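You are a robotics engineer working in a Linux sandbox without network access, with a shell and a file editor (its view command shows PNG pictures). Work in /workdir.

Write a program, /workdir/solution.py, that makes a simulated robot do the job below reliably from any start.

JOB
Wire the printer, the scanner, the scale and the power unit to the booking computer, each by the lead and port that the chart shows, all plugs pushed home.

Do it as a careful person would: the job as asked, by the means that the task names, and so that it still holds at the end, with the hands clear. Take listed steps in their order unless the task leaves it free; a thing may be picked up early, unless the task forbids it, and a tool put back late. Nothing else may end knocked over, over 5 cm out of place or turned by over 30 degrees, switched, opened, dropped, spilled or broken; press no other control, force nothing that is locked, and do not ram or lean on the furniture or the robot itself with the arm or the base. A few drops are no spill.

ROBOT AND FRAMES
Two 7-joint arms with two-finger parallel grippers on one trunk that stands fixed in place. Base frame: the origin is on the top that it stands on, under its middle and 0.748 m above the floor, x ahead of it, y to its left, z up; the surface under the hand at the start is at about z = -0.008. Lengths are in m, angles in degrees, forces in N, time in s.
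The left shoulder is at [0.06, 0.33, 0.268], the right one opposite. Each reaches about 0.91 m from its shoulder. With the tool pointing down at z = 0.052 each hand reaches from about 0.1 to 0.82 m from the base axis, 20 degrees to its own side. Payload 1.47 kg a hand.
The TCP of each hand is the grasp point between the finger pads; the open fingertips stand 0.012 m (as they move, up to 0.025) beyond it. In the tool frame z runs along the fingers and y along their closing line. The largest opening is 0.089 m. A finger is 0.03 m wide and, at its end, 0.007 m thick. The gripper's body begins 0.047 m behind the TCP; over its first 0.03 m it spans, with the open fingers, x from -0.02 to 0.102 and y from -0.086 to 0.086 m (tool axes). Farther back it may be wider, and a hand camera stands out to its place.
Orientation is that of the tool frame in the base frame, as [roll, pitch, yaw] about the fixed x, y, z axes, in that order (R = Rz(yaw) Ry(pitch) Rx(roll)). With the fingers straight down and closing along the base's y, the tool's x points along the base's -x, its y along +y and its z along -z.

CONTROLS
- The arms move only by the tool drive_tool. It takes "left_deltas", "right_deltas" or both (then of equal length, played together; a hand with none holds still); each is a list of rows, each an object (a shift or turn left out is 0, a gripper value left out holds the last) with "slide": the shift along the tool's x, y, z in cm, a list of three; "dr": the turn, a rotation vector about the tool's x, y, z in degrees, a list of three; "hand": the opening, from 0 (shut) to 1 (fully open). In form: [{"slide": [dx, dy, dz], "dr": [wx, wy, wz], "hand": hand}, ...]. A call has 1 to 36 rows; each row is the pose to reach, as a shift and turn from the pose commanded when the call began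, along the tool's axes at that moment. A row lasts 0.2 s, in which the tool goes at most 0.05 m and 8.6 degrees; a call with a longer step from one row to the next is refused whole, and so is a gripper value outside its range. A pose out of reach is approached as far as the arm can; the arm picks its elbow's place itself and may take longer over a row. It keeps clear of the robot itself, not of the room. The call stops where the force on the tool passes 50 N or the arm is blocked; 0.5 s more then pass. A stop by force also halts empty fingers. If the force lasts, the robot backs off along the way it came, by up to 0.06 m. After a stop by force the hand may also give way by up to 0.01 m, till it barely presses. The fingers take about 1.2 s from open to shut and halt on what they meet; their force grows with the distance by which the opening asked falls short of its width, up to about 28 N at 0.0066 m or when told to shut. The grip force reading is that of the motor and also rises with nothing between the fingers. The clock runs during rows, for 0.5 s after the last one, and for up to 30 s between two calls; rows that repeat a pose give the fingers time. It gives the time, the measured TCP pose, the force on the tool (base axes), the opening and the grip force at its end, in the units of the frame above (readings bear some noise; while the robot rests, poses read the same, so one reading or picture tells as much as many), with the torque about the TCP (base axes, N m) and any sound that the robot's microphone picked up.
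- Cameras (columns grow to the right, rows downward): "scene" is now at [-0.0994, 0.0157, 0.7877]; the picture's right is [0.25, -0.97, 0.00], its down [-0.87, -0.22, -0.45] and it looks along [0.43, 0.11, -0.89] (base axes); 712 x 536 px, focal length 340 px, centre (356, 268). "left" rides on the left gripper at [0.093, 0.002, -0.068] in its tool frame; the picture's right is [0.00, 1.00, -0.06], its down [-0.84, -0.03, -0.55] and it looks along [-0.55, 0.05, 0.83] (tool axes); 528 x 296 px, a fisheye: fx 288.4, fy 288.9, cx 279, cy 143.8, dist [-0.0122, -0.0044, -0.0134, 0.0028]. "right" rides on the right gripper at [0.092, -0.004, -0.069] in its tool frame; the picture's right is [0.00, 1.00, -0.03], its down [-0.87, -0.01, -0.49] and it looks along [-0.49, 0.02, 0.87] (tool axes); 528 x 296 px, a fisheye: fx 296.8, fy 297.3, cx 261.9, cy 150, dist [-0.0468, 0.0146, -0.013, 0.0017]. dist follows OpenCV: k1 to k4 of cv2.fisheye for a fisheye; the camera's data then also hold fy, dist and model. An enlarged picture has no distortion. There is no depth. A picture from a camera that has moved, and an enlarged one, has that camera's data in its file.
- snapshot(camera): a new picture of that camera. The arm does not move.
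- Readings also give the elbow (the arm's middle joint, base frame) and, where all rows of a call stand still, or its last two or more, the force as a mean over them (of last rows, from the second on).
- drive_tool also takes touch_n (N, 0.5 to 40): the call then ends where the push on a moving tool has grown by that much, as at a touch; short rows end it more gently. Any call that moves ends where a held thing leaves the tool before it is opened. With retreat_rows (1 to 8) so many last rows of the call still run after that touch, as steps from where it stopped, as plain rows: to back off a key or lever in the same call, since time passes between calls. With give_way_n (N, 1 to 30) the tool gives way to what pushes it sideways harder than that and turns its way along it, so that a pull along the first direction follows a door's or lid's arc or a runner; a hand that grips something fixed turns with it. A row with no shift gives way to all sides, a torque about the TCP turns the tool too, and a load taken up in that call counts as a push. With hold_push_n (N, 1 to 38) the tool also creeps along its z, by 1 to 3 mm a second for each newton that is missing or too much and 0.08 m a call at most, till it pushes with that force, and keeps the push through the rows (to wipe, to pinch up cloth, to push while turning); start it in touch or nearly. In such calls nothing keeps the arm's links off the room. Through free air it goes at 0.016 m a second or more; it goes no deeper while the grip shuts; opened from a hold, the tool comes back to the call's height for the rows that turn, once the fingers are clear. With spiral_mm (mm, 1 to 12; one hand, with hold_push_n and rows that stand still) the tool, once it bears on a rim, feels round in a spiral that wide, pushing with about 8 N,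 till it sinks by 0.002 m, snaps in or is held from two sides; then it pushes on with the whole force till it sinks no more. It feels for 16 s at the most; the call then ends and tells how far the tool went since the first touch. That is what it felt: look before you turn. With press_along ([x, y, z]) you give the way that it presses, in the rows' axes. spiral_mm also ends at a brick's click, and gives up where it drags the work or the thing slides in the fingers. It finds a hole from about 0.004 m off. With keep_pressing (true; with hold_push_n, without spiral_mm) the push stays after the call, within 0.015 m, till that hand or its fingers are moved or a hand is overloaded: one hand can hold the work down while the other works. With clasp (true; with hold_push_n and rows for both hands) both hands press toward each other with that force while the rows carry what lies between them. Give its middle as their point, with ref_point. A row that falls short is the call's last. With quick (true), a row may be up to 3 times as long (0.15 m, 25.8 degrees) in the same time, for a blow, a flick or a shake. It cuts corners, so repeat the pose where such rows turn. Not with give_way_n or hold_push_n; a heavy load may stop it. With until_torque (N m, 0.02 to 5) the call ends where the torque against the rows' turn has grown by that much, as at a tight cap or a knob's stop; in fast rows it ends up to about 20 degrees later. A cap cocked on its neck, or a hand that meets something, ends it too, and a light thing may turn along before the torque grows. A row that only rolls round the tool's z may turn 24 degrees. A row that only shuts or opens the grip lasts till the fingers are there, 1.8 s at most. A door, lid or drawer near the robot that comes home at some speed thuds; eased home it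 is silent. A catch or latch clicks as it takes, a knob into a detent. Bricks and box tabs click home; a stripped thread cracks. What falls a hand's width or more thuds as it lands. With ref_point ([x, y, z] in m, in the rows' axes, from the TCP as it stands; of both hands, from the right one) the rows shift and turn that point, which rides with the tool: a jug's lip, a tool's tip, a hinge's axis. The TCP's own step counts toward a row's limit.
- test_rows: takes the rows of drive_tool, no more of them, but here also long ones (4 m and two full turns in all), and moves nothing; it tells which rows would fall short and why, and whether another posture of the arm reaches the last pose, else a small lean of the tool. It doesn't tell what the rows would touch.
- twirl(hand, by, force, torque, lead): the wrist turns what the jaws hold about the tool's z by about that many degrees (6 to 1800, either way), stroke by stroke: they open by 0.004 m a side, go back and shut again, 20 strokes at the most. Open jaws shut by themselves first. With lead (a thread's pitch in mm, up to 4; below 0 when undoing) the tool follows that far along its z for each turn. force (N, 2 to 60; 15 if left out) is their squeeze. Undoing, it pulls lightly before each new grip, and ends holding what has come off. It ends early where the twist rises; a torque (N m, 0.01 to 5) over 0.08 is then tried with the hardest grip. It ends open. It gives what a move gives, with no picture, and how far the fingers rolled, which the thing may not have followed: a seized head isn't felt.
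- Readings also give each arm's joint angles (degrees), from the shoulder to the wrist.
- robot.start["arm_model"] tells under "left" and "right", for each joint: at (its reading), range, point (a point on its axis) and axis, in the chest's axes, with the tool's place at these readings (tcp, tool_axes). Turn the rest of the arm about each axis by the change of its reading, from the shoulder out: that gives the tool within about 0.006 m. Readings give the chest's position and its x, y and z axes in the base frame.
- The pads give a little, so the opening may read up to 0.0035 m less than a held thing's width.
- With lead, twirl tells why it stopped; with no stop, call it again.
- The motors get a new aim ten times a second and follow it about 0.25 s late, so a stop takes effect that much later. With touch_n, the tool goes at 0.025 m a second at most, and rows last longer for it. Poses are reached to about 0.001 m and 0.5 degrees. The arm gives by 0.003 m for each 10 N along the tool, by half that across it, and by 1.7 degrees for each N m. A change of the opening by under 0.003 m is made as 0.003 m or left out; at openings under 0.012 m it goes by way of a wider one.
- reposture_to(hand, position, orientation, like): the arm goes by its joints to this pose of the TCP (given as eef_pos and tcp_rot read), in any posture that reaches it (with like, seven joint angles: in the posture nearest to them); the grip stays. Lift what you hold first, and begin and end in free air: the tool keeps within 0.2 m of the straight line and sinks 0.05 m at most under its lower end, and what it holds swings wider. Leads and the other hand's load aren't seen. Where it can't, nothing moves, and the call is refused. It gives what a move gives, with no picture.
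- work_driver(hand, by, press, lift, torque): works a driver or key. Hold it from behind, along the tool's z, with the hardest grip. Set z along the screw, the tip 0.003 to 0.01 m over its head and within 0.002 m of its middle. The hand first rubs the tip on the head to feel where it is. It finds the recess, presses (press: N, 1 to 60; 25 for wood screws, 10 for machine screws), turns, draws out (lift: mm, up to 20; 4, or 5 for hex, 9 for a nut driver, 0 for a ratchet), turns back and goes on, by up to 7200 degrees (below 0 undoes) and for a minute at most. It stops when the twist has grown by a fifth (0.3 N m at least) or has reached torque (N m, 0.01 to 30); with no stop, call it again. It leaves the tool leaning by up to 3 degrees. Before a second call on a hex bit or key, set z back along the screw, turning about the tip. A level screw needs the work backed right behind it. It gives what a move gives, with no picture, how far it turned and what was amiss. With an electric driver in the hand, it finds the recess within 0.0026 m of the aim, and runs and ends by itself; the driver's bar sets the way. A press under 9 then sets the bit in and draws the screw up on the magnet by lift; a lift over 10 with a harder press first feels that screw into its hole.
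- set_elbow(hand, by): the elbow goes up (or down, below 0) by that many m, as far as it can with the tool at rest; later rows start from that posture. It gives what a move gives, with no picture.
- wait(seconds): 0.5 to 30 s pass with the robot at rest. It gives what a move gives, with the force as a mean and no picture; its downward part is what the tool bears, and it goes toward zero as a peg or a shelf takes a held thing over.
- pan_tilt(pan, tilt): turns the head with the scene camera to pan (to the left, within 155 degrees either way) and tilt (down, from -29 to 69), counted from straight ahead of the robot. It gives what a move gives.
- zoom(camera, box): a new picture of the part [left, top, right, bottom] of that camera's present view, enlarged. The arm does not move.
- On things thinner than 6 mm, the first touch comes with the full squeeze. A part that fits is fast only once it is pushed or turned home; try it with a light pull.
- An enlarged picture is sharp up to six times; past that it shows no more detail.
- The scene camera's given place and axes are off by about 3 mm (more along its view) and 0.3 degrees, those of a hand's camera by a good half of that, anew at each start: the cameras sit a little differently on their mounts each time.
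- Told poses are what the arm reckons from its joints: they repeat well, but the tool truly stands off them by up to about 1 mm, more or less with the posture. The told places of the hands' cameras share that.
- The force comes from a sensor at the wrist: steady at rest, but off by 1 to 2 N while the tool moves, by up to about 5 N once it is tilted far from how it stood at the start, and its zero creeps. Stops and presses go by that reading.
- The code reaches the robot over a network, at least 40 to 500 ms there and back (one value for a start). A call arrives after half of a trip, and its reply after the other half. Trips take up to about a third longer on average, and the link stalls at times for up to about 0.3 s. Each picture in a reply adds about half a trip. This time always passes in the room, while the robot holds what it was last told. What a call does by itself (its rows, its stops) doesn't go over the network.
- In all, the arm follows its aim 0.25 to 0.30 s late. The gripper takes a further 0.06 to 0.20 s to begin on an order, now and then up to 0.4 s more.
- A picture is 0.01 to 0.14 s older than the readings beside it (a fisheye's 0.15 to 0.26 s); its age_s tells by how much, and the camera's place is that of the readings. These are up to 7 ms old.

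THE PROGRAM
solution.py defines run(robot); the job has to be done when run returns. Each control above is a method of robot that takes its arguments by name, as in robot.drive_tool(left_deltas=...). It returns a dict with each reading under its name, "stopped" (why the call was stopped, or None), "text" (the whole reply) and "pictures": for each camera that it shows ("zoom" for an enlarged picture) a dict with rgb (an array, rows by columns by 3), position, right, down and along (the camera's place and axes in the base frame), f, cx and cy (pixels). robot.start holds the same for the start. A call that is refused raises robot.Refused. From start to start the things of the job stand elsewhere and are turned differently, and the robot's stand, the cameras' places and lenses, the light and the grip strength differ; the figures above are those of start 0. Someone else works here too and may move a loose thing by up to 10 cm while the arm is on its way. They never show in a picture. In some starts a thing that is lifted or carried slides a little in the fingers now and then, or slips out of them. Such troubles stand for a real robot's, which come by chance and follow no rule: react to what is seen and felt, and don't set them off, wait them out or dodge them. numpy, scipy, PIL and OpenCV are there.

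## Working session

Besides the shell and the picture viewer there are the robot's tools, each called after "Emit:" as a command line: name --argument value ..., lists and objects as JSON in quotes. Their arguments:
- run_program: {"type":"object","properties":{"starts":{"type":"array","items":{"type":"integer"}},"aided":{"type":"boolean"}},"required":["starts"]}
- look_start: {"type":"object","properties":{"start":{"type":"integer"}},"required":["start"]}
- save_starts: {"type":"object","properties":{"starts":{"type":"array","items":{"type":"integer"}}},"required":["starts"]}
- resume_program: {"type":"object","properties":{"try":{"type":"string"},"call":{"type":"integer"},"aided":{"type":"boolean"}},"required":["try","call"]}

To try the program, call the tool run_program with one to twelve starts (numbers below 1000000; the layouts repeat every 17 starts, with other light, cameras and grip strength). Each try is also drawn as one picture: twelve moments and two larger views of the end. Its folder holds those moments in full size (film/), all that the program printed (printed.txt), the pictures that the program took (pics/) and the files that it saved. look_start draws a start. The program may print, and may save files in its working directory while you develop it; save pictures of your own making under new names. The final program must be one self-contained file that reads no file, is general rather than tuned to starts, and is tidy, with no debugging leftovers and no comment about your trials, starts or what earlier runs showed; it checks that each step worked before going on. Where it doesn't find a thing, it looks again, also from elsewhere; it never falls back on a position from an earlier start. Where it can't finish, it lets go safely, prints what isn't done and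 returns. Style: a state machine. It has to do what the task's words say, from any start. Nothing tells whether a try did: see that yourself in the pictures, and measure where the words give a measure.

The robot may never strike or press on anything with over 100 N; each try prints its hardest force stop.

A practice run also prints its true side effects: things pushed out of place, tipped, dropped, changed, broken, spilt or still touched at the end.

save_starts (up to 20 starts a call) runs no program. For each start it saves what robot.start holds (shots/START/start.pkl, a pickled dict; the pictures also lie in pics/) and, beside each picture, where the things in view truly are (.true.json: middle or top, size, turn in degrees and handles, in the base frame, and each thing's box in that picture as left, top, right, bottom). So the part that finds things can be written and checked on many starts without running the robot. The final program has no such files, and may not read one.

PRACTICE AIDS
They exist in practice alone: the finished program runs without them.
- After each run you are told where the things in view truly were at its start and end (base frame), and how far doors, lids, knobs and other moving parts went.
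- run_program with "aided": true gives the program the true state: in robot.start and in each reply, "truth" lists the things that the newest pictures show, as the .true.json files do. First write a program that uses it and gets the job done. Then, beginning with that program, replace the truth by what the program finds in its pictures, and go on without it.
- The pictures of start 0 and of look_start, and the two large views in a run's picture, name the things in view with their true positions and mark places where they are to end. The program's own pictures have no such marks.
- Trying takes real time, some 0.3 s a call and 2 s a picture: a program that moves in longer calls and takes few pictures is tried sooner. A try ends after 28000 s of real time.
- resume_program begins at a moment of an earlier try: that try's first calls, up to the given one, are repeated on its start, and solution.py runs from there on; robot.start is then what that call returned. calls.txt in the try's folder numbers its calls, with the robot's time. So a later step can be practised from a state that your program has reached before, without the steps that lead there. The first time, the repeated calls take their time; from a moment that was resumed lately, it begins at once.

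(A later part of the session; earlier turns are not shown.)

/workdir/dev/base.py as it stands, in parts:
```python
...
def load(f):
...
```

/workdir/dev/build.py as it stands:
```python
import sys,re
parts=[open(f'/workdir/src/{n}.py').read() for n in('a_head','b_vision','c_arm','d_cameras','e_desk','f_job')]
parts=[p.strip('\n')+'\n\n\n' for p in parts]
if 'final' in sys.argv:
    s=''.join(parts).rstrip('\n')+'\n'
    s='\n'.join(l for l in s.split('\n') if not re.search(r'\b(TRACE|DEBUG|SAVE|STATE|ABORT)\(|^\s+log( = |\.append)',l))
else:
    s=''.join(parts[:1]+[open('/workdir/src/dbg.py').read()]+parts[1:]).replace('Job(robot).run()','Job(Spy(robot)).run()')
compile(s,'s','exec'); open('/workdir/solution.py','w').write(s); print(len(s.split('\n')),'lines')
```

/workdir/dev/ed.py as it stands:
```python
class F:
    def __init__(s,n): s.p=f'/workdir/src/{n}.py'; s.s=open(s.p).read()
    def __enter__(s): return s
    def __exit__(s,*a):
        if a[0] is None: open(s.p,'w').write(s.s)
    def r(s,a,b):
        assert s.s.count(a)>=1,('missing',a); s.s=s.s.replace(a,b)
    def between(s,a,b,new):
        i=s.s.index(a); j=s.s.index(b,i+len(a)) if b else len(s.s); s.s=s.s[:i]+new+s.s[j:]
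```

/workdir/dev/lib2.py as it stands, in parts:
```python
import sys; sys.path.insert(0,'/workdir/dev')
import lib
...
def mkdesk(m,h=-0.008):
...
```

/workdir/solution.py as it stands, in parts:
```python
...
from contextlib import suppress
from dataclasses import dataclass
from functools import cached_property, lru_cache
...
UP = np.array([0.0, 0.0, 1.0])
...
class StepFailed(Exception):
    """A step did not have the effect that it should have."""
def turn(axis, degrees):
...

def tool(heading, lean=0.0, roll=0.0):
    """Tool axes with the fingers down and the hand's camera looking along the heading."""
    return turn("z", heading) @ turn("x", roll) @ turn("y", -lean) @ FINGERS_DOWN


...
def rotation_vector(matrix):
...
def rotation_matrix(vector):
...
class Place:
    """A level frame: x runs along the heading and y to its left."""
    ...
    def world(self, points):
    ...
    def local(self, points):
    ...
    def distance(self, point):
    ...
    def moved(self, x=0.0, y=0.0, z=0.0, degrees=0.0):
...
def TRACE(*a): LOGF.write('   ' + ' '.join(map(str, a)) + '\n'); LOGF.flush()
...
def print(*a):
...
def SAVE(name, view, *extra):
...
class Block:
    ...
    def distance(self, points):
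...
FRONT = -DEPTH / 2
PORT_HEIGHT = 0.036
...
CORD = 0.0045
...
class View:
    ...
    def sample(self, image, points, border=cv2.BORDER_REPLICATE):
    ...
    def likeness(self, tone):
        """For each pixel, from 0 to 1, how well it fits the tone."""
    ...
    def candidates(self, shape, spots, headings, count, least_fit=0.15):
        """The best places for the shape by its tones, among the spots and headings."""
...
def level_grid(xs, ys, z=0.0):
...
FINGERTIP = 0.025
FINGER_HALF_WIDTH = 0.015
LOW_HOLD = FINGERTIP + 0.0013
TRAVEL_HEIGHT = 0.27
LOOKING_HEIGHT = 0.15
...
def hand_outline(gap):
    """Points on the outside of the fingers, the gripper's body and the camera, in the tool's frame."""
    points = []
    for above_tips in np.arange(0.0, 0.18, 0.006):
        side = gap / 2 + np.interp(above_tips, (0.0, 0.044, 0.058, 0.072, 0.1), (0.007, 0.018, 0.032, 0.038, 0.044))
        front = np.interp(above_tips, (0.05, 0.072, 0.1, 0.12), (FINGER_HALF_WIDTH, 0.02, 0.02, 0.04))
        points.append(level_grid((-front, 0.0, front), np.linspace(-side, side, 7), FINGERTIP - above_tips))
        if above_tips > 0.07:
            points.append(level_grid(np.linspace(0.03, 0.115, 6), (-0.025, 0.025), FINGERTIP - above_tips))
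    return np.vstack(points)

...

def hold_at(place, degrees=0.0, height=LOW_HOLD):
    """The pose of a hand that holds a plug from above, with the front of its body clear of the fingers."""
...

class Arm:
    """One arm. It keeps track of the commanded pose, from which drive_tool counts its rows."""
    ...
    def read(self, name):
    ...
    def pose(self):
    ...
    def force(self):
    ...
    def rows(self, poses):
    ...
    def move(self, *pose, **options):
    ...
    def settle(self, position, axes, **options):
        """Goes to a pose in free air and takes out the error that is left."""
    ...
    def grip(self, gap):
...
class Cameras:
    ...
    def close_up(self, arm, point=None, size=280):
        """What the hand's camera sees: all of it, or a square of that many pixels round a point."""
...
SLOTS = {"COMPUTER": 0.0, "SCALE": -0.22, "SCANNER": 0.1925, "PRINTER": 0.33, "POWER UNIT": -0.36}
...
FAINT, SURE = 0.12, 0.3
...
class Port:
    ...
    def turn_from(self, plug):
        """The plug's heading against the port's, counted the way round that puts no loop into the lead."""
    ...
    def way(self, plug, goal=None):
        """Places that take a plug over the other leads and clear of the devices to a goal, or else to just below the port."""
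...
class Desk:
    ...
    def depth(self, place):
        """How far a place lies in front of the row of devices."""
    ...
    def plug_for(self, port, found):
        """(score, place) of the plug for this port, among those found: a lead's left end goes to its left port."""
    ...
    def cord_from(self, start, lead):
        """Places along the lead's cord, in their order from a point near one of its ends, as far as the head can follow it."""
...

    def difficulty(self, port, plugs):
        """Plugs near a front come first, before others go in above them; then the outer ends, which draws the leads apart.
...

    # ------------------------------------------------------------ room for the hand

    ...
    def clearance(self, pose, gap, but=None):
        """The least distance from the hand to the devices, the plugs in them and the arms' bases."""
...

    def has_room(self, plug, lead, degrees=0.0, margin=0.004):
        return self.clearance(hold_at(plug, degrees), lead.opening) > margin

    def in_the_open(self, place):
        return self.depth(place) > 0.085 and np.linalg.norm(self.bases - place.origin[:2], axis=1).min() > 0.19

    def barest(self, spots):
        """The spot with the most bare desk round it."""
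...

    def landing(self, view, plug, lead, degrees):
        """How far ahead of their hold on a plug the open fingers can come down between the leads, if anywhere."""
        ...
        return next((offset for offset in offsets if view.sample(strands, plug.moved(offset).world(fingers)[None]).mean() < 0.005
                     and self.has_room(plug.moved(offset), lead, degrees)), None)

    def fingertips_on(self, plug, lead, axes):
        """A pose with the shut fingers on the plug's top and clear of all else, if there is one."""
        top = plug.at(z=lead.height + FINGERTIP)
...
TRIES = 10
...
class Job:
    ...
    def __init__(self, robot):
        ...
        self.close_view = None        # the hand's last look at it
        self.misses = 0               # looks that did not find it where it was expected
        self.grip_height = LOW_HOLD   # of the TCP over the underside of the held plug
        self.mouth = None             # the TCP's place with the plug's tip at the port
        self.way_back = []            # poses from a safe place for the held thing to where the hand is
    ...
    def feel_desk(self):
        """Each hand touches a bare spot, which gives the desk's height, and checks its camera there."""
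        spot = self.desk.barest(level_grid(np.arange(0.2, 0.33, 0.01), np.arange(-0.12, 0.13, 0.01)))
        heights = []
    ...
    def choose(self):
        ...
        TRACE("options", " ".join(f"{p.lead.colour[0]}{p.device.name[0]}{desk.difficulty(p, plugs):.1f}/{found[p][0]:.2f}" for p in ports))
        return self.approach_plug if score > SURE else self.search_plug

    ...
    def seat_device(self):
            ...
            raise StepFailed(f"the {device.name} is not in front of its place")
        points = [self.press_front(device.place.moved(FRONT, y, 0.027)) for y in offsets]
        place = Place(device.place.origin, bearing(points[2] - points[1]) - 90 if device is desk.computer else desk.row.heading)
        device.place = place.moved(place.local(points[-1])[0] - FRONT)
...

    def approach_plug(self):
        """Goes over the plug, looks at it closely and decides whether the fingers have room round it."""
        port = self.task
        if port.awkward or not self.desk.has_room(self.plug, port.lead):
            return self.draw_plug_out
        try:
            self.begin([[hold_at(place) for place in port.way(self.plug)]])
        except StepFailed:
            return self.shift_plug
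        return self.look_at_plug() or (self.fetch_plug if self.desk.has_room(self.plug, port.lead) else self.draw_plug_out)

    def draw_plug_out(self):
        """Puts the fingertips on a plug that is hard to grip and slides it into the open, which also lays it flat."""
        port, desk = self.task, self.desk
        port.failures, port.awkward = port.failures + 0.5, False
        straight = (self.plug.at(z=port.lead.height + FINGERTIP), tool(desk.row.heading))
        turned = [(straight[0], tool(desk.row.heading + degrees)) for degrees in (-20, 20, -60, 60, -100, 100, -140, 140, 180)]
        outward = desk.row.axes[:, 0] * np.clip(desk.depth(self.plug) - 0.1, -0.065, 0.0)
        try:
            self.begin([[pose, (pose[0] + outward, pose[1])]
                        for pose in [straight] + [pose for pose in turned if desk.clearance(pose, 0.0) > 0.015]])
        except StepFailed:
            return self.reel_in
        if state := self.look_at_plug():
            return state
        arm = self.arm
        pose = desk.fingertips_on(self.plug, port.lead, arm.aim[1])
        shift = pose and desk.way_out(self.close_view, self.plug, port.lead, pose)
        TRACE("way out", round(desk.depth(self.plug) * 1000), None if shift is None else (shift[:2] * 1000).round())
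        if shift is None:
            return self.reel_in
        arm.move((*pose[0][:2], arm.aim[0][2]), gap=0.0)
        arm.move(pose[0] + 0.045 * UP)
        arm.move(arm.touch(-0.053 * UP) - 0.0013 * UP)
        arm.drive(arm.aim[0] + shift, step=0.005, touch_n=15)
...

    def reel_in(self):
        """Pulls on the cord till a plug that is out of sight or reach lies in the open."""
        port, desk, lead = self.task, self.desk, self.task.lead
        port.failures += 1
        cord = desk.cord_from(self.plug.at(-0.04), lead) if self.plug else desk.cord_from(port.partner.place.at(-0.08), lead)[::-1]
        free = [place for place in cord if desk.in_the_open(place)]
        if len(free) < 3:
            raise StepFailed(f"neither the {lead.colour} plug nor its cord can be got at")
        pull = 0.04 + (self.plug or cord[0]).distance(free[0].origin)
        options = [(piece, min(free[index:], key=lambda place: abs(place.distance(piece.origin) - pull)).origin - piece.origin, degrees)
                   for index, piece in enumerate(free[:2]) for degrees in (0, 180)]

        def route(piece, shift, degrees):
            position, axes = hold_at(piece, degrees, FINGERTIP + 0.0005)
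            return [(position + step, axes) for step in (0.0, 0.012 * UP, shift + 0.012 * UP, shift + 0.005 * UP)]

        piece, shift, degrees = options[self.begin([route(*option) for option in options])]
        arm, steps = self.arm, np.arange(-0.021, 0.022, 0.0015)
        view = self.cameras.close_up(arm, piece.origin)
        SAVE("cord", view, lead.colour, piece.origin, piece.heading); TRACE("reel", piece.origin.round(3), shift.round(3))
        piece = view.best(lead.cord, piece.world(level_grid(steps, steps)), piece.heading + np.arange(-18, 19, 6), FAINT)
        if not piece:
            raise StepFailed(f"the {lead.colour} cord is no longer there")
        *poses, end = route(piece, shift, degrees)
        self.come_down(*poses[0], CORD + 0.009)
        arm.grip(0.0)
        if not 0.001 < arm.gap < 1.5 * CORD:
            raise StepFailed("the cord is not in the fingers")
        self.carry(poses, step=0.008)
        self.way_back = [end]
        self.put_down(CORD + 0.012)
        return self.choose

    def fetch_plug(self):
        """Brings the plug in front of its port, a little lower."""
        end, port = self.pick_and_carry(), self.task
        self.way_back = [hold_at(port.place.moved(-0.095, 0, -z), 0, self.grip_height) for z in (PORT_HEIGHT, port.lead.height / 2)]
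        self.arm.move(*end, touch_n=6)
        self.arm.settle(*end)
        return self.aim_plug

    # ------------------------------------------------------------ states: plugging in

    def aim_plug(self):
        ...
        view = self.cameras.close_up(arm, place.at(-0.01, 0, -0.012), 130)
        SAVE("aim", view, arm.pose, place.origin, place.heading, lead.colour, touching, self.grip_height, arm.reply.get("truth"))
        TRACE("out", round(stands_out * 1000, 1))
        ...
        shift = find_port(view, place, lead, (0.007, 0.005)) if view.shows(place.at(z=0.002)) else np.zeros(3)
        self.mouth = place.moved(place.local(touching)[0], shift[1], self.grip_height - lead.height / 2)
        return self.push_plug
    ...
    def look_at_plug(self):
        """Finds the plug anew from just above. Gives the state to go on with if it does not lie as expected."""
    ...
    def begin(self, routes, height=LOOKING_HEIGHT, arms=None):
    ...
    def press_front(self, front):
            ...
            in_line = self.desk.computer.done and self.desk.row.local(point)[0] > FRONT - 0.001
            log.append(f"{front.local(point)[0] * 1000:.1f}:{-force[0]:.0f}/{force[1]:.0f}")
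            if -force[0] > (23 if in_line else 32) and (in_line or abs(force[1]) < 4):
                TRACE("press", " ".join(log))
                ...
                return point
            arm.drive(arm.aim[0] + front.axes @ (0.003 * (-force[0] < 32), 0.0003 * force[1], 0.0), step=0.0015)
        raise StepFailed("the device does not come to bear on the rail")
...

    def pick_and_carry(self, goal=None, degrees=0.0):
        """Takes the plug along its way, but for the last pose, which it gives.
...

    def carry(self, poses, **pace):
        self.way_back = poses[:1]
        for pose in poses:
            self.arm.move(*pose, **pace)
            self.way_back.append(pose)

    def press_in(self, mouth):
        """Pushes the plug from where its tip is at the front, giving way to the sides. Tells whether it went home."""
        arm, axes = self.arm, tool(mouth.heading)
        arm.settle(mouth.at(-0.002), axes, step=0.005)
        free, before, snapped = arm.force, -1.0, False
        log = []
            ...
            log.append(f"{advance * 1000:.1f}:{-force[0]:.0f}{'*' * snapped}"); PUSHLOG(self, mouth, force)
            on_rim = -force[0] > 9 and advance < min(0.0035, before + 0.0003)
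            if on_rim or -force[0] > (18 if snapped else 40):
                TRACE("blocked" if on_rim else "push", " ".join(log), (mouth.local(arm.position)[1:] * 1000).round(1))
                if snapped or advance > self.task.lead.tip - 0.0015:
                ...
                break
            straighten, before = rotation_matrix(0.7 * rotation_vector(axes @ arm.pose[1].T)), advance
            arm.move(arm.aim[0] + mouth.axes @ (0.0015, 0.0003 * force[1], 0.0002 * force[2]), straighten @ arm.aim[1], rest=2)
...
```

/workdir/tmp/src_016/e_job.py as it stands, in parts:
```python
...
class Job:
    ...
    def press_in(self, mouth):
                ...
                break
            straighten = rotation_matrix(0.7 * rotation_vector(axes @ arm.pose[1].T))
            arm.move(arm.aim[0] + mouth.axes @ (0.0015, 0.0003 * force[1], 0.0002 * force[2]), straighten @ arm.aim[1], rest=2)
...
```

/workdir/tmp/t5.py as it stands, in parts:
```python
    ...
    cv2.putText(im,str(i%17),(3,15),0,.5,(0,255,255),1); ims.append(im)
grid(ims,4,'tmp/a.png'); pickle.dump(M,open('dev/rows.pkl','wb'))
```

View /workdir/tmp/a.png

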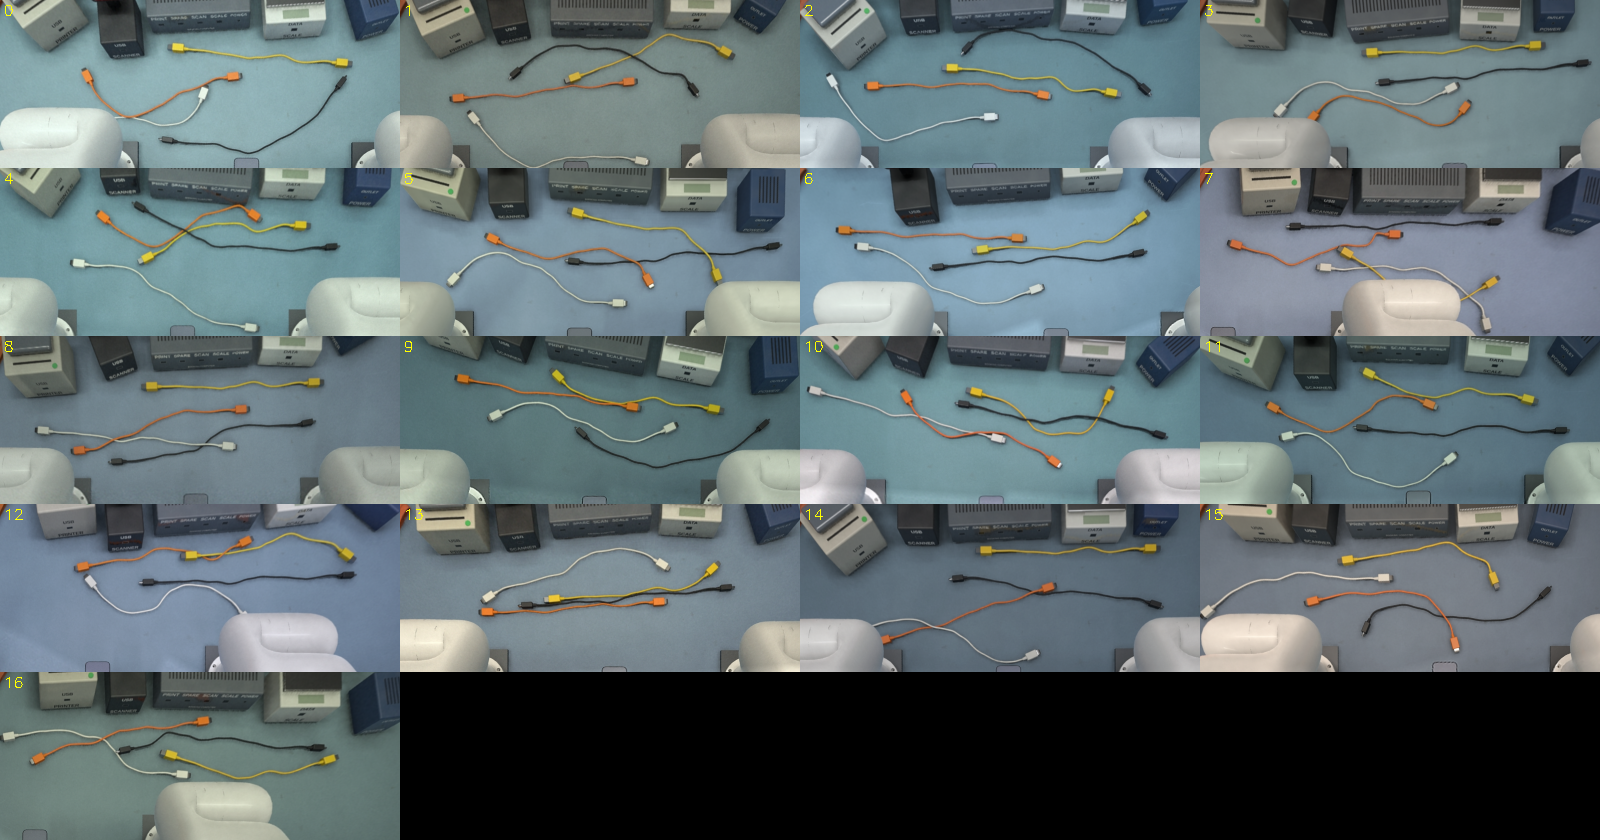

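```bash
cd /workdir && rm -rf tmp/src_017 && cp -r src tmp/src_017 && python - <<'E'
import sys; sys.path.insert(0,'dev')
from ed import F
with F('a_head') as f:
    f.r('from dataclasses import dataclass','from dataclasses import dataclass, replace')
    f.r('def tool(heading, lean=0.0, roll=0.0):','def tool(heading, lean=0.0):')
    f.r(' @ turn("x", roll) @ turn("y", -lean)',' @ turn("y", -lean)')
with F('c_arm') as f:
    f.r('LOW_HOLD = FINGERTIP + 0.0013\n','FINGER_THICKNESS = 0.007\n')
    f.r('(0.007, 0.018, 0.032','(FINGER_THICKNESS, 0.018, 0.032')
    f.between('def hold_at(','class Arm:','''@dataclass(frozen=True)
class Hold:
    """How a hand stands to a plug: turned, tilted to one side, and with the fingertips so high over its underside."""
    degrees: float = 0.0
    tilt: float = 0.0
    tips: float = 0.0013

    def at(self, place):
        """The hand's pose, with the front of the plug's body clear of the fingers."""
        axes = place.axes @ turn("x", self.tilt) @ tool(self.degrees)
        return place.at(-0.0055, 0.0, self.tips) - FINGERTIP * axes[:, 2], axes


STRAIGHT = Hold()


''')
with F('e_desk') as f:
    f.between('    def difficulty(','    # ------------------------------------------------------------ room','''    def cuts_off(self, port, other, place, margin):
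        """Whether the lead from a port runs between the other port and a place, or passes it within the margin."""
        if not place or other.lead is port.lead or self.depth(place) > 0.16 + 2 * margin:
            return False
        bend = -port.side * np.interp(self.depth(place), (0.06, 0.16), (0.0, 0.05))
        crossing, end = other.side * other.place.local([port.place.at(y=bend), place.origin])[:, 1]
        return other.side * other.place.local(port.place.origin)[1] > 0 and crossing < end + margin

    def trapped(self, port, place):
        """Whether a plug that is brought back from this place would hook a lead that is already in."""
        return any(other.filled and other.partner.filled and self.cuts_off(other, port, place, 0.01) for other in self.ports)

    def in_a_jam(self, port, plugs):
        """Whether this plug and another lie so that either, once plugged in, would trap the other."""
        return any(self.cuts_off(port, other, place, 0.03) and self.cuts_off(other, port, plugs[port], 0.03)
                   for other, place in plugs.items())

    def difficulty(self, port, plugs):
        """The outer ends go in before those at the computer, which draws the leads apart.

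        Of each kind, plugs that have to be laid elsewhere come first, and those that would trap others last.
        """
        plug = plugs[port]
        cost = 0.4 * port.failures ** 2 + 8.0 * (port.device is self.computer) + 6.0 * (self.depth(plug) if plug else 0.25)
        if plug and (self.in_a_jam(port, plugs) or self.depth(plug) < 0.1 and not self.has_room(plug, port.lead)):
            return cost - 1.5
        return cost + 2.0 * sum(self.cuts_off(port, other, place, 0.03) for other, place in plugs.items())

''')
    f.between('    def has_room(','    def in_the_open','''    def has_room(self, plug, lead, hold=STRAIGHT):
        return self.clearance(hold.at(plug), lead.opening) > (0.002 if hold.tilt else 0.006)

    def holds_for(self, plug, lead):
        """The holds on a plug for which there is room. Near a device the hand tilts away, as far as the plug's height allows."""
        spread = lead.opening / 2 + FINGER_THICKNESS
        most = (lead.height - 0.0025) / (spread + lead.width / 2)
        for degrees in (0, 180):
            tilted = (Hold(degrees, np.degrees(np.arcsin(sine)), spread * abs(sine)) for sine in most * np.array([0.6, -0.6, 0.8, -0.8, 1, -1]))
            roomiest = max(tilted, key=lambda hold: min(self.clearance(hold.at(plug), lead.opening), 0.007))
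            yield from [hold for hold in (Hold(degrees), roomiest) if self.has_room(plug, lead, hold)][:1]

''')
    f.r('.min() > 0.19','.min() > 0.21')
    f.between('    def barest(','    def landing','''    def barest(self, places, own_colour=None):
        """The place with the most bare desk round it and behind it."""
        bare = np.maximum(self.view.likeness("desk"), self.view.likeness(own_colour or "desk"))
        patch = level_grid(np.arange(-0.09, 0.04, 0.002), np.arange(-0.036, 0.037, 0.002))
        weights = 1 / (0.01 + np.hypot(patch[:, 0] / 2, patch[:, 1]))
        return max(places, key=lambda place: self.view.sample(bare, place.world(patch)[None])[0] @ weights)

    def resting_place(self, port, degrees):
        """A bare place for a plug in front of its port, turned so far against it, and rather toward its lead's other end."""
        steps = level_grid(np.arange(-0.1, -0.171, -0.01), -port.side * np.arange(0.0, 0.091, 0.01), -PORT_HEIGHT)
        return self.barest([port.place.moved(*step, degrees) for step in steps], port.lead.colour)

''')
    f.r('def landing(self, view, plug, lead, degrees):','def landing(self, view, plug, lead, hold):')
    f.r('plug.moved(offset), lead, degrees)','plug.moved(offset), lead, hold)')
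    f.between('\n    def fingertips_on',None,'')
with F('f_job') as f:
    f.r("        self.grip_height = LOW_HOLD   # of the TCP over the underside of the held plug\n","        self.hold = STRAIGHT          # how the hand has the plug\n")
    f.r("spot = self.desk.barest(level_grid(np.arange(0.2, 0.33, 0.01), np.arange(-0.12, 0.13, 0.01)))",
        "spots = level_grid(np.arange(0.2, 0.33, 0.01), np.arange(-0.12, 0.13, 0.01))\n        spot = self.desk.barest([Place(spot, 180.0) for spot in spots]).origin")
    f.r("""        return self.approach_plug if score > SURE else self.search_plug""",
        """        self.jammed = desk.in_a_jam(self.task, plugs) and self.task.failures < 2
        return self.approach_plug if score > SURE else self.search_plug""")
    f.r("        self.misses = 0    ","        self.jammed = False           # whether it has to make way for another\n        self.misses = 0    ")
    f.r("""        points = [self.press_front(device.place.moved(FRONT, y, 0.027)) for y in offsets]
""","""        points = []
        for y in offsets:
            points.append(self.press_front(device.place.moved(FRONT, y, 0.027)))
            if device is desk.computer and device.place.local(points[0])[0] > FRONT + 0.025:
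                device.failures += 1
                return self.choose
""")
    f.between('    def approach_plug(self):','    def reel_in(self):','''    def approach_plug(self):
        """Goes over the plug, looks at it closely and decides whether it can go straight to its port."""
        port, desk = self.task, self.desk
        if port.awkward or desk.trapped(port, self.plug) and port.failures < TRIES / 2:
            return self.reel_in
        if self.jammed or not desk.has_room(self.plug, port.lead):
            return self.shift_plug
        try:
            self.begin([[STRAIGHT.at(place) for place in port.way(self.plug)]])
        except StepFailed:
            return self.shift_plug
        return self.look_at_plug() or (self.fetch_plug if desk.has_room(self.plug, port.lead) else self.shift_plug)

    def shift_plug(self):
        """Takes a plug in whatever way the hand gets at it and lays it in the open near its port."""
        port, desk = self.task, self.desk
        goals = [desk.resting_place(port, share * port.turn_from(self.plug)) for share in (0.4, 0.7, 1.0)]
        options = list(itertools.product(goals, desk.holds_for(self.plug, port.lead)))
        try:
            goal, hold = options[self.begin([[hold.at(place) for place in port.way(self.plug, goal)] for goal, hold in options])]
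        except StepFailed:
            return self.reel_in
        if state := self.look_at_plug():
            return state
        hold = next((other for other in desk.holds_for(self.plug, port.lead) if other.degrees == hold.degrees), None)
        TRACE("hold", round(desk.depth(self.plug) * 1000), hold and (hold.degrees, round(hold.tilt)), "jam" * self.jammed, (port.place.local(goal.origin)[:2] * 1000).round(), round(goal.heading))
        if not hold:
            return self.reel_in
        self.way_back = [self.pick_and_carry(hold, goal)]
        self.put_down(port.lead.opening)
        port.failures += 0.5
        return self.choose

''')
    f.between('    def reel_in(self):','    def fetch_plug','''    def reel_in(self):
        """Pulls on the cord till a plug that is out of sight, out of reach or under another lead lies in the open."""
        port, desk, lead = self.task, self.desk, self.task.lead
        port.failures, port.awkward = port.failures + 0.5, False
        cord = desk.cord_from(self.plug.at(-0.04), lead) if self.plug else desk.cord_from(port.partner.place.at(-0.08), lead)[::-1]
        free = [place for place in cord if desk.in_the_open(place) and not desk.trapped(port, place)
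                and not (self.plug and self.plug.distance(place.origin) < 0.045)]
        if len(free) < 3:
            raise StepFailed(f"neither the {lead.colour} plug nor its cord can be got at")
        pull = 0.04 + (self.plug or cord[0]).distance(free[0].origin)
        options = [(piece, min(free[index:], key=lambda place: abs(place.distance(piece.origin) - pull)).origin - piece.origin, degrees)
                   for index, piece in enumerate(free[:2]) for degrees in (0, 180)]

        def route(piece, shift, degrees):
            position, axes = Hold(degrees, tips=0.0005).at(piece)
            return [(position + step, axes) for step in (0.0, 0.012 * UP, shift + 0.012 * UP, shift + 0.005 * UP)]

        piece, shift, degrees = options[self.begin([route(*option) for option in options])]
        arm, across = self.arm, piece.world(level_grid([0.0], np.arange(-0.025, 0.025, 0.0005)))
        view = self.cameras.close_up(arm, piece.origin)
        SAVE("cord", view, lead.colour, piece.origin, piece.heading); TRACE("reel", piece.origin.round(3), shift.round(3))
        piece = next(view.candidates(lead.cord, across, piece.heading + np.arange(-18, 19, 3), 1, 0.3), None)
        if not piece:
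            raise StepFailed(f"the {lead.colour} cord is no longer there")
        *poses, end = route(piece, shift, degrees)
        self.come_down(*poses[0], CORD + 0.012)
        arm.grip(0.0)
        TRACE("cord gap", arm.gap)
        if not 0.001 < arm.gap < 1.5 * CORD:
            raise StepFailed("the cord is not in the fingers")
        self.carry(poses, step=0.008)
        self.way_back = [end]
        self.put_down(CORD + 0.012)
        return self.choose

''')
    f.between('    def fetch_plug(self):','    # ------------------------------------------------------------ states: plugging','''    def fetch_plug(self):
        """Brings the plug in front of its port, a little lower."""
        end, port = self.pick_and_carry(STRAIGHT), self.task
        self.way_back = [self.hold.at(port.place.moved(-0.095, 0, -z)) for z in (PORT_HEIGHT, port.lead.height / 2)]
        self.check_grip(0.001)
        self.arm.move(*end, touch_n=6)
        self.arm.settle(*end)
        return self.aim_plug

''')
    f.r('touching, self.grip_height, arm','touching, self.hold.tips + FINGERTIP, arm')
    f.r('shift[1], self.grip_height - lead.height / 2)','shift[1], FINGERTIP + self.hold.tips - lead.height / 2)')
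    f.r('''{-force[0]:.0f}/{force[1]:.0f}")
            if -force[0] > (23 if in_line else 32) and (in_line or abs(force[1]) < 4):''','''{-force[0]:.0f}/{force[1]:.0f}/{force[2]:.0f}")
            if -force[0] > (23 if in_line else 32) and (in_line or np.hypot(*force[1:]) < 4):''')
    f.r("0.0003 * force[1], 0.0), step=0.0015)","0.0003 * force[1], 0.0003 * force[2]), step=0.0015)")
    f.between('    def pick_and_carry(','    def carry(self','''    def pick_and_carry(self, hold, goal=None):
        """Takes the plug along its way, but for the last pose, which it gives.

        The fingers come down where no lead is and sweep along to the plug. Failing that, they stay above the leads.
        """
        arm, port, lead, forward = self.arm, self.task, self.task.lead, self.plug.axes[:, 0]
        port.awkward = True
        ahead = self.desk.landing(self.close_view, self.plug, lead, hold)
        if ahead is None:
            hold = replace(hold, tips=max(hold.tips, CORD + 0.0005))
        self.come_down(*hold.at(self.plug.moved(ahead or 0.0)), lead.opening)
        if ahead:
            position = arm.aim[0] - ahead * forward
            arm.move(position - 0.006 * np.sign(ahead) * forward, touch_n=10)
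            arm.move(position, rest=2)
        self.hold = replace(hold, tips=hold.tips + (arm.position - hold.at(self.plug)[0])[2])
        TRACE("ahead", ahead and round(ahead * 1000), "tips", round(self.hold.tips * 1000, 1))
        if self.hold.tips > max(lead.height - 0.0045, hold.tips + 0.002):
            raise StepFailed("the fingers do not get down beside the plug")
        arm.grip(0.0)
        SAVE("held", self.cameras.close_up(arm, self.plug.at(0.0, 0, 0.006), 200), arm.pose, lead.colour, self.hold.tips + FINGERTIP)
        port.awkward = arm.gap > 0.001
        self.check_grip(0.0035)
        port.awkward = False
        from_under = self.plug.moved(ahead - 0.012) if ahead and ahead < 0 else self.plug
        *poses, end = [self.hold.at(place) for place in port.way(from_under, goal)]
        self.carry(poses, step=0.012, turn_step=6.0)
        self.check_grip(0.0035)
        return end

    def check_grip(self, slack):
        TRACE("gap", self.arm.gap) if abs(self.arm.gap - self.task.lead.width) > 0.0005 else None
        if not -0.002 < self.arm.gap - self.task.lead.width < slack:
            raise StepFailed("the plug is not squarely in the fingers")

''')
    f.r("""            self.arm.move(*pose, **pace)
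""","""            self.arm.move(*pose, **pace)
            log = self.arm.force if len(self.way_back) < 3 else log; TRACE("DRAG", len(self.way_back), (self.arm.force - log).round(1)) if np.linalg.norm(self.arm.force - log) > 1.5 and isinstance(self.task, Port) else None
""")
    f.r("free, before, snapped = arm.force, -1.0, False","free, snapped = arm.force, False")
    f.r("""            on_rim = -force[0] > 9 and advance < min(0.0035, before + 0.0003)
            if on_rim or -force[0] > (18 if snapped else 40):
                TRACE("blocked" if on_rim else "push",""","""            if -force[0] > (18 if snapped else np.interp(advance, (0.0005, 0.0045), (9, 40))):
                TRACE("blocked" if advance < 0.0045 else "push",""")
    f.r("straighten, before = rotation_matrix(0.7 * rotation_vector(axes @ arm.pose[1].T)), advance","straighten = rotation_matrix(0.7 * rotation_vector(axes @ arm.pose[1].T))")
    f.r('''"""Pushes the plug from where its tip is at the front, giving way to the sides. Tells whether it went home."""''',
        '''"""Pushes the plug in, giving way to the sides, and the harder the deeper it gets. Tells whether it went home."""''')
E
cat > dev/names.py <<'E'
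import ast,builtins,sys,re
src=open('/workdir/solution.py').read(); t=ast.parse(src)
stored=set(dir(builtins)); loaded=set(); attrs=set(); astored=set()
for n in ast.walk(t):
    if isinstance(n,ast.Name): (loaded if isinstance(n.ctx,ast.Load) else stored).add(n.id)
    elif isinstance(n,(ast.FunctionDef,ast.ClassDef)): stored.add(n.name)
    elif isinstance(n,ast.arg): stored.add(n.arg)
    elif isinstance(n,ast.alias): stored.add(n.asname or n.name)
    elif isinstance(n,ast.ExceptHandler): stored.add(n.name)
    elif isinstance(n,ast.Attribute): (attrs if isinstance(n.ctx,ast.Load) else astored).add(n.attr)
print('undefined',loaded-stored); print('unused',(stored|astored)-loaded-attrs-set(dir(builtins))-{None,'_','__init__','__post_init__','__getattr__'})
print('no attr',set(re.findall(r'\b(?:self|desk|arm|port|view|lead|device)\.(\w+)',src))-stored-astored)
E
python dev/build.py; python dev/names.py
cat > tmp/t7.py <<'E'
import sys; sys.path.insert(0,'/workdir/dev')
from lib2 import *
M=pickle.load(open('dev/rows.pkl','rb'))
for i in range(17):
    o,h,t=M[i]; desk=mkdesk(o[1],o[2]); desk.row=Place(o,h)
    for d in desk.devices.values(): d.place=desk.row.moved(0,SLOTS[d.name])
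    plugs={}
    for p in desk.ports:
        f=[(1,Place(np.array([*x['centre'][:2],o[2]]),x['yaw']+90)) for x in t if x['name']==p.lead.colour.lower()+' plug']
        plugs[p]=desk.plug_for(p,f)[1]
    print(i,' '.join(f"{p.lead.colour[0]}{p.device.name[0]}{desk.difficulty(p,plugs):.1f}"+('J' if desk.in_a_jam(p,plugs) else '')+('' if not plugs[p] or desk.has_room(plugs[p],p.lead) else str([(x.degrees,round(x.tilt)) for x in desk.holds_for(plugs[p],p.lead)]).replace(' ','')) for p in sorted(plugs,key=lambda p:desk.difficulty(p,plugs))))
E
python tmp/t7.py
```

```text
1667 lines
undefined set()
unused {'time'}
no attr set()
0 YS0.6 OS0.7 BP2.9 WP3.1 YC6.8J[(0,-14),(180,-14)] OC7.2J WC9.0 BC9.6
1 YS-1.3[(0,14),(180,14)] BP0.8 OS2.9 WP3.2 YC7.1J OC7.2J BC8.5 WC11.8
2 OS0.7 BP1.0 YS1.0 WP2.6 BC6.7[(0,-15),(180,-20)] YC7.0J OC7.5J WC13.3
3 YS-1.2[(0,14),(180,14)] BP0.6 WP0.8 OS1.0 YC6.6J[] BC7.1J WC7.3J OC7.6J
4 YS-1.2[(0,14),(180,14)] OS0.4 BP0.6 WP1.1 OC6.7J[(0,13),(180,13)] BC6.7J[(0,-15),(180,-15)] YC7.5J WC13.9
5 OS0.7 YS1.0 WP1.3 BP2.5 YC6.7J[(0,-14),(180,-14)] BC7.4J OC7.6J WC9.5
6 OS-1.2[(0,-10),(180,-10)] YS0.4 WP2.6 BP2.9 BC8.9 YC10.7 WC11.4 OC12.6
7 BP-1.4[(0,25),(180,25)] YS1.0 OS2.5 WP2.8 BC6.7[(0,-15),(180,-15)] YC10.6 OC12.3 WC13.7
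8 YS0.3 BP0.9 OS1.2 WP2.8 YC6.8J[(0,-14),(180,-14)] OC7.2J WC11.2 BC11.4
9 YS-1.2[(0,14),(180,14)] BP0.4 OS0.6 WP3.0 YC6.8J[(0,-14),(180,-14)] OC7.0J WC7.2J BC13.0
10 YS0.3 WP0.6 OS0.6 BP0.9 BC8.6 WC9.1 YC10.4 OC15.4
11 YS0.6 OS0.8 BP3.0 WP3.2 YC6.8J[(0,-14),(180,-14)] OC7.2J BC9.1 WC11.5
12 YS0.5 OS2.4 WP2.7 BP2.8 OC6.7J[(0,13),(180,13)] YC6.9J BC7.2J WC11.3
13 YS0.6 BP0.9 WP2.8 OS5.0 WC7.0J YC7.4J BC7.4J OC7.5J
14 YS-1.3[(0,14),(180,14)] WP1.2 OS1.4[(0,17),(180,17)] BP3.1 YC6.6J[(0,-24),(180,-24)] BC7.0J OC7.2J WC11.7
15 YS0.7 BP0.9 OS1.0 WP1.1 YC8.4 BC9.4 WC10.6 OC13.6
16 YS0.7 WP2.5 BP2.6 OS2.8 OC6.7[(0,13),(180,13)] BC8.7 YC10.7 WC11.0
```

Emit:
run_program --starts '[17,20,21,24]' --aided true

```text
start 17: the program ran to its end; ended at 1083 s after 734 calls; force stops 0; side effects: none; picture: runs/019_start17/film.png
truly, at the start (base frame, m): white lead middle [0.203, 0.299, -0.005]; white plug middle [0.209, 0.526, -0.003], turned -9.0 degrees; white plug middle [0.258, 0.104, -0.003], turned -110.0 degrees; orange lead middle [0.247, 0.226, -0.004]; orange plug middle [0.299, 0.388, -0.003], turned -63.0 degrees; orange plug middle [0.302, 0.031, -0.003], turned -173.0 degrees; yellow lead middle [0.353, -0.036, -0.005]; yellow plug middle [0.37, 0.167, -0.001], turned -5.0 degrees; yellow plug middle [0.335, -0.239, -0.001], turned 175.0 degrees; black lead middle [0.161, -0.043, -0.005]; black plug middle [0.144, 0.191, -0.002], turned -8.0 degrees; black plug middle [0.287, -0.236, -0.002], turned -128.0 degrees; wiring chart middle [0.637, 0.001, 0.124], turned -87.0 degrees; booking computer middle [0.469, 0.112, 0.024], turned -87.0 degrees; desk scale middle [0.454, -0.111, 0.027], turned -86.0 degrees; desk scanner middle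 [0.403, 0.295, 0.075], turned -85.0 degrees
truly, at the end (base frame, m): white lead middle [0.293, 0.323, 0.009]; white plug middle [0.401, 0.44, 0.028], turned -89.0 degrees; white plug middle [0.404, 0.204, 0.027], turned -89.0 degrees; orange lead middle [0.302, 0.208, 0.009]; orange plug middle [0.403, 0.301, 0.028], turned -89.0 degrees; orange plug middle [0.405, 0.112, 0.028], turned -89.0 degrees; yellow lead middle [0.309, -0.025, 0.01]; yellow plug middle [0.408, 0.066, 0.028], turned -89.0 degrees; yellow plug middle [0.41, -0.111, 0.028], turned -89.0 degrees; black lead middle [0.297, -0.118, 0.008]; black plug middle [0.407, 0.02, 0.028], turned -89.0 degrees; black plug middle [0.411, -0.25, 0.028], turned -89.0 degrees
734  All plugs are home.

start 20: the program ran to its end; ended at 1287 s after 730 calls; force stops 0; side effects: none; picture: runs/019_start20/film.png
truly, at the start (base frame, m): white lead middle [0.275, 0.225, -0.007]; white plug middle [0.234, 0.429, -0.004], turned 48.0 degrees; white plug middle [0.286, 0.006, -0.004], turned -153.0 degrees; orange lead middle [0.235, 0.161, -0.007]; orange plug middle [0.216, 0.348, -0.004], turned 51.0 degrees; orange plug middle [0.237, -0.027, -0.004], turned -128.0 degrees; yellow lead middle [0.383, -0.001, -0.006]; yellow plug middle [0.375, 0.202, -0.003], turned 2.0 degrees; yellow plug middle [0.391, -0.204, -0.003], turned -178.0 degrees; black lead middle [0.324, -0.074, -0.006]; black plug middle [0.302, 0.171, -0.003], turned 5.0 degrees; black plug middle [0.347, -0.32, -0.003], turned -175.0 degrees; waybill printer middle [0.444, 0.48, 0.046], turned -94.0 degrees; desk scanner middle [0.475, 0.335, 0.073], turned -98.0 degrees; wiring chart middle [0.635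, 0.06, 0.123], turned -90.0 degrees; desk scale middle [0.461, -0.087, 0.026], turned -93.0 degrees
truly, at the end (base frame, m): white lead middle [0.302, 0.344, 0.006]; white plug middle [0.41, 0.462, 0.026], turned -90.0 degrees; white plug middle [0.411, 0.226, 0.026], turned -90.0 degrees; orange lead middle [0.311, 0.245, 0.008]; orange plug middle [0.411, 0.333, 0.026], turned -90.0 degrees; orange plug middle [0.412, 0.134, 0.026], turned -90.0 degrees; yellow lead middle [0.316, 0.009, 0.009]; yellow plug middle [0.414, 0.089, 0.026], turned -90.0 degrees; yellow plug middle [0.415, -0.09, 0.026], turned -90.0 degrees; black lead middle [0.304, -0.098, 0.003]; black plug middle [0.412, 0.043, 0.026], turned -89.0 degrees; black plug middle [0.414, -0.239, 0.026], turned -90.0 degrees
730  All plugs are home.

start 21: the program ran to its end; ended at 2592 s after 1432 calls; force stops 0; side effects: none; picture: runs/019_start21/film.png
truly, at the start (base frame, m): white lead middle [0.179, 0.044, 0.003]; white plug middle [0.252, 0.255, 0.005], turned -7.0 degrees; white plug middle [0.094, -0.167, 0.005], turned 172.0 degrees; orange lead middle [0.344, 0.012, 0.003]; orange plug middle [0.366, 0.195, 0.005], turned -39.0 degrees; orange plug middle [0.371, -0.176, 0.005], turned 145.0 degrees; yellow lead middle [0.334, -0.095, 0.004]; yellow plug middle [0.265, 0.088, 0.007], turned 27.0 degrees; yellow plug middle [0.345, -0.292, 0.007], turned 178.0 degrees; black lead middle [0.311, -0.123, 0.004]; black plug middle [0.391, 0.105, 0.006], turned -30.0 degrees; black plug middle [0.293, -0.367, 0.006], turned -176.0 degrees; desk scanner middle [0.478, 0.149, 0.083], turned -87.0 degrees; desk scale middle [0.468, -0.26, 0.035], turned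 -92.0 degrees; waybill printer middle [0.45, 0.332, 0.055], turned -36.0 degrees; booking computer middle [0.462, -0.044, 0.032], turned -95.0 degrees
truly, at the end (base frame, m): white lead middle [0.309, 0.187, 0.016]; white plug middle [0.422, 0.286, 0.036], turned -92.0 degrees; white plug middle [0.412, 0.057, 0.036], turned -90.0 degrees; orange lead middle [0.293, 0.083, 0.013]; orange plug middle [0.416, 0.157, 0.036], turned -93.0 degrees; orange plug middle [0.323, -0.034, 0.013], turned -75.0 degrees; yellow lead middle [0.312, -0.197, 0.019]; yellow plug middle [0.408, -0.081, 0.036], turned -90.0 degrees; yellow plug middle [0.4, -0.262, 0.036], turned -93.0 degrees; black lead middle [0.287, -0.262, 0.016]; black plug middle [0.405, -0.126, 0.036], turned -92.0 degrees; black plug middle [0.389, -0.39, 0.036], turned -101.0 degrees
490 BLACK>COMPUTER fetch_plug: the plug is not squarely in the fingers
523 BLACK>COMPUTER reel_in: the cord is not in the fingers
706 ORANGE>COMPUTER fetch_plug: the plug is not squarely in the fingers
737 BLACK>COMPUTER reel_in: the right arm was stopped: stopped in row 22 (right hand): the held thing left the tool; the commanded pose is now the me
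885 ORANGE>COMPUTER reel_in: the right arm was stopped: stopped in row 9 (right hand): the held thing left the tool; the commanded pose is now the mea
1177 ORANGE>COMPUTER push_plug: the plug does not go into its port
1263 ORANGE>COMPUTER fetch_plug: the plug is not squarely in the fingers
1396 ORANGE>COMPUTER push_plug: the plug does not go into its port
1425 ORANGE>COMPUTER fetch_plug: the plug is not squarely in the fingers
1432 ORANGE>COMPUTER Not done: the ORANGE lead at the COMPUTER.

start 24: the program ran to its end; ended at 1345 s after 878 calls; force stops 0; side effects: none; picture: runs/019_start24/film.png
truly, at the start (base frame, m): white lead middle [0.224, -0.473, 0.002]; white plug middle [0.246, -0.249, 0.005], turned -5.0 degrees; white plug middle [0.107, -0.646, 0.005], turned 104.0 degrees; orange lead middle [0.289, -0.226, 0.003]; orange plug middle [0.302, -0.028, 0.005], turned -17.0 degrees; orange plug middle [0.328, -0.418, 0.005], turned 179.0 degrees; yellow lead middle [0.194, -0.473, 0.003]; yellow plug middle [0.282, -0.3, 0.006], turned -31.0 degrees; yellow plug middle [0.209, -0.657, 0.006], turned -147.0 degrees; black lead middle [0.354, -0.42, 0.003]; black plug middle [0.348, -0.173, 0.006], turned 1.0 degrees; black plug middle [0.36, -0.667, 0.006], turned -179.0 degrees; waybill printer middle [0.435, -0.103, 0.055], turned -86.0 degrees; desk scanner middle [0.434, -0.251, 0.082], turned -96.0 degrees; orange t-shirt middle [0.388, 0.294, 0.001], its own corners (two of the hem, then the upper outer ends) [[0.156, 0.461, 0.001], [0.155, 0.128, 0.002], [0.502, 0.041, 0.002], [0.503, 0.546, 0.002]], the middle of its top edge [0.59, 0.293, 0.001], 100% lying open
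truly, at the end (base frame, m): white lead middle [0.264, -0.229, 0.015]; white plug middle [0.371, -0.103, 0.035], turned -90.0 degrees; white plug middle [0.371, -0.344, 0.035], turned -90.0 degrees; orange lead middle [0.284, -0.332, 0.018]; orange plug middle [0.371, -0.251, 0.035], turned -90.0 degrees; orange plug middle [0.37, -0.436, 0.036], turned -90.0 degrees; yellow lead middle [0.27, -0.568, 0.018]; yellow plug middle [0.372, -0.482, 0.035], turned -90.0 degrees; yellow plug middle [0.372, -0.658, 0.035], turned -90.0 degrees; black lead middle [0.258, -0.663, 0.015]; black plug middle [0.37, -0.528, 0.035], turned -90.0 degrees; black plug middle [0.369, -0.797, 0.035], turned -90.0 degrees
385 YELLOW>SCALE fetch_plug: the fingers do not get down beside the plug
460 YELLOW>SCALE reel_in: neither the YELLOW plug nor its cord can be got at
545 ORANGE>COMPUTER shift_plug: the fingers do not get down beside the plug
610 ORANGE>COMPUTER reel_in: the cord is not in the fingers
878  All plugs are home.
```

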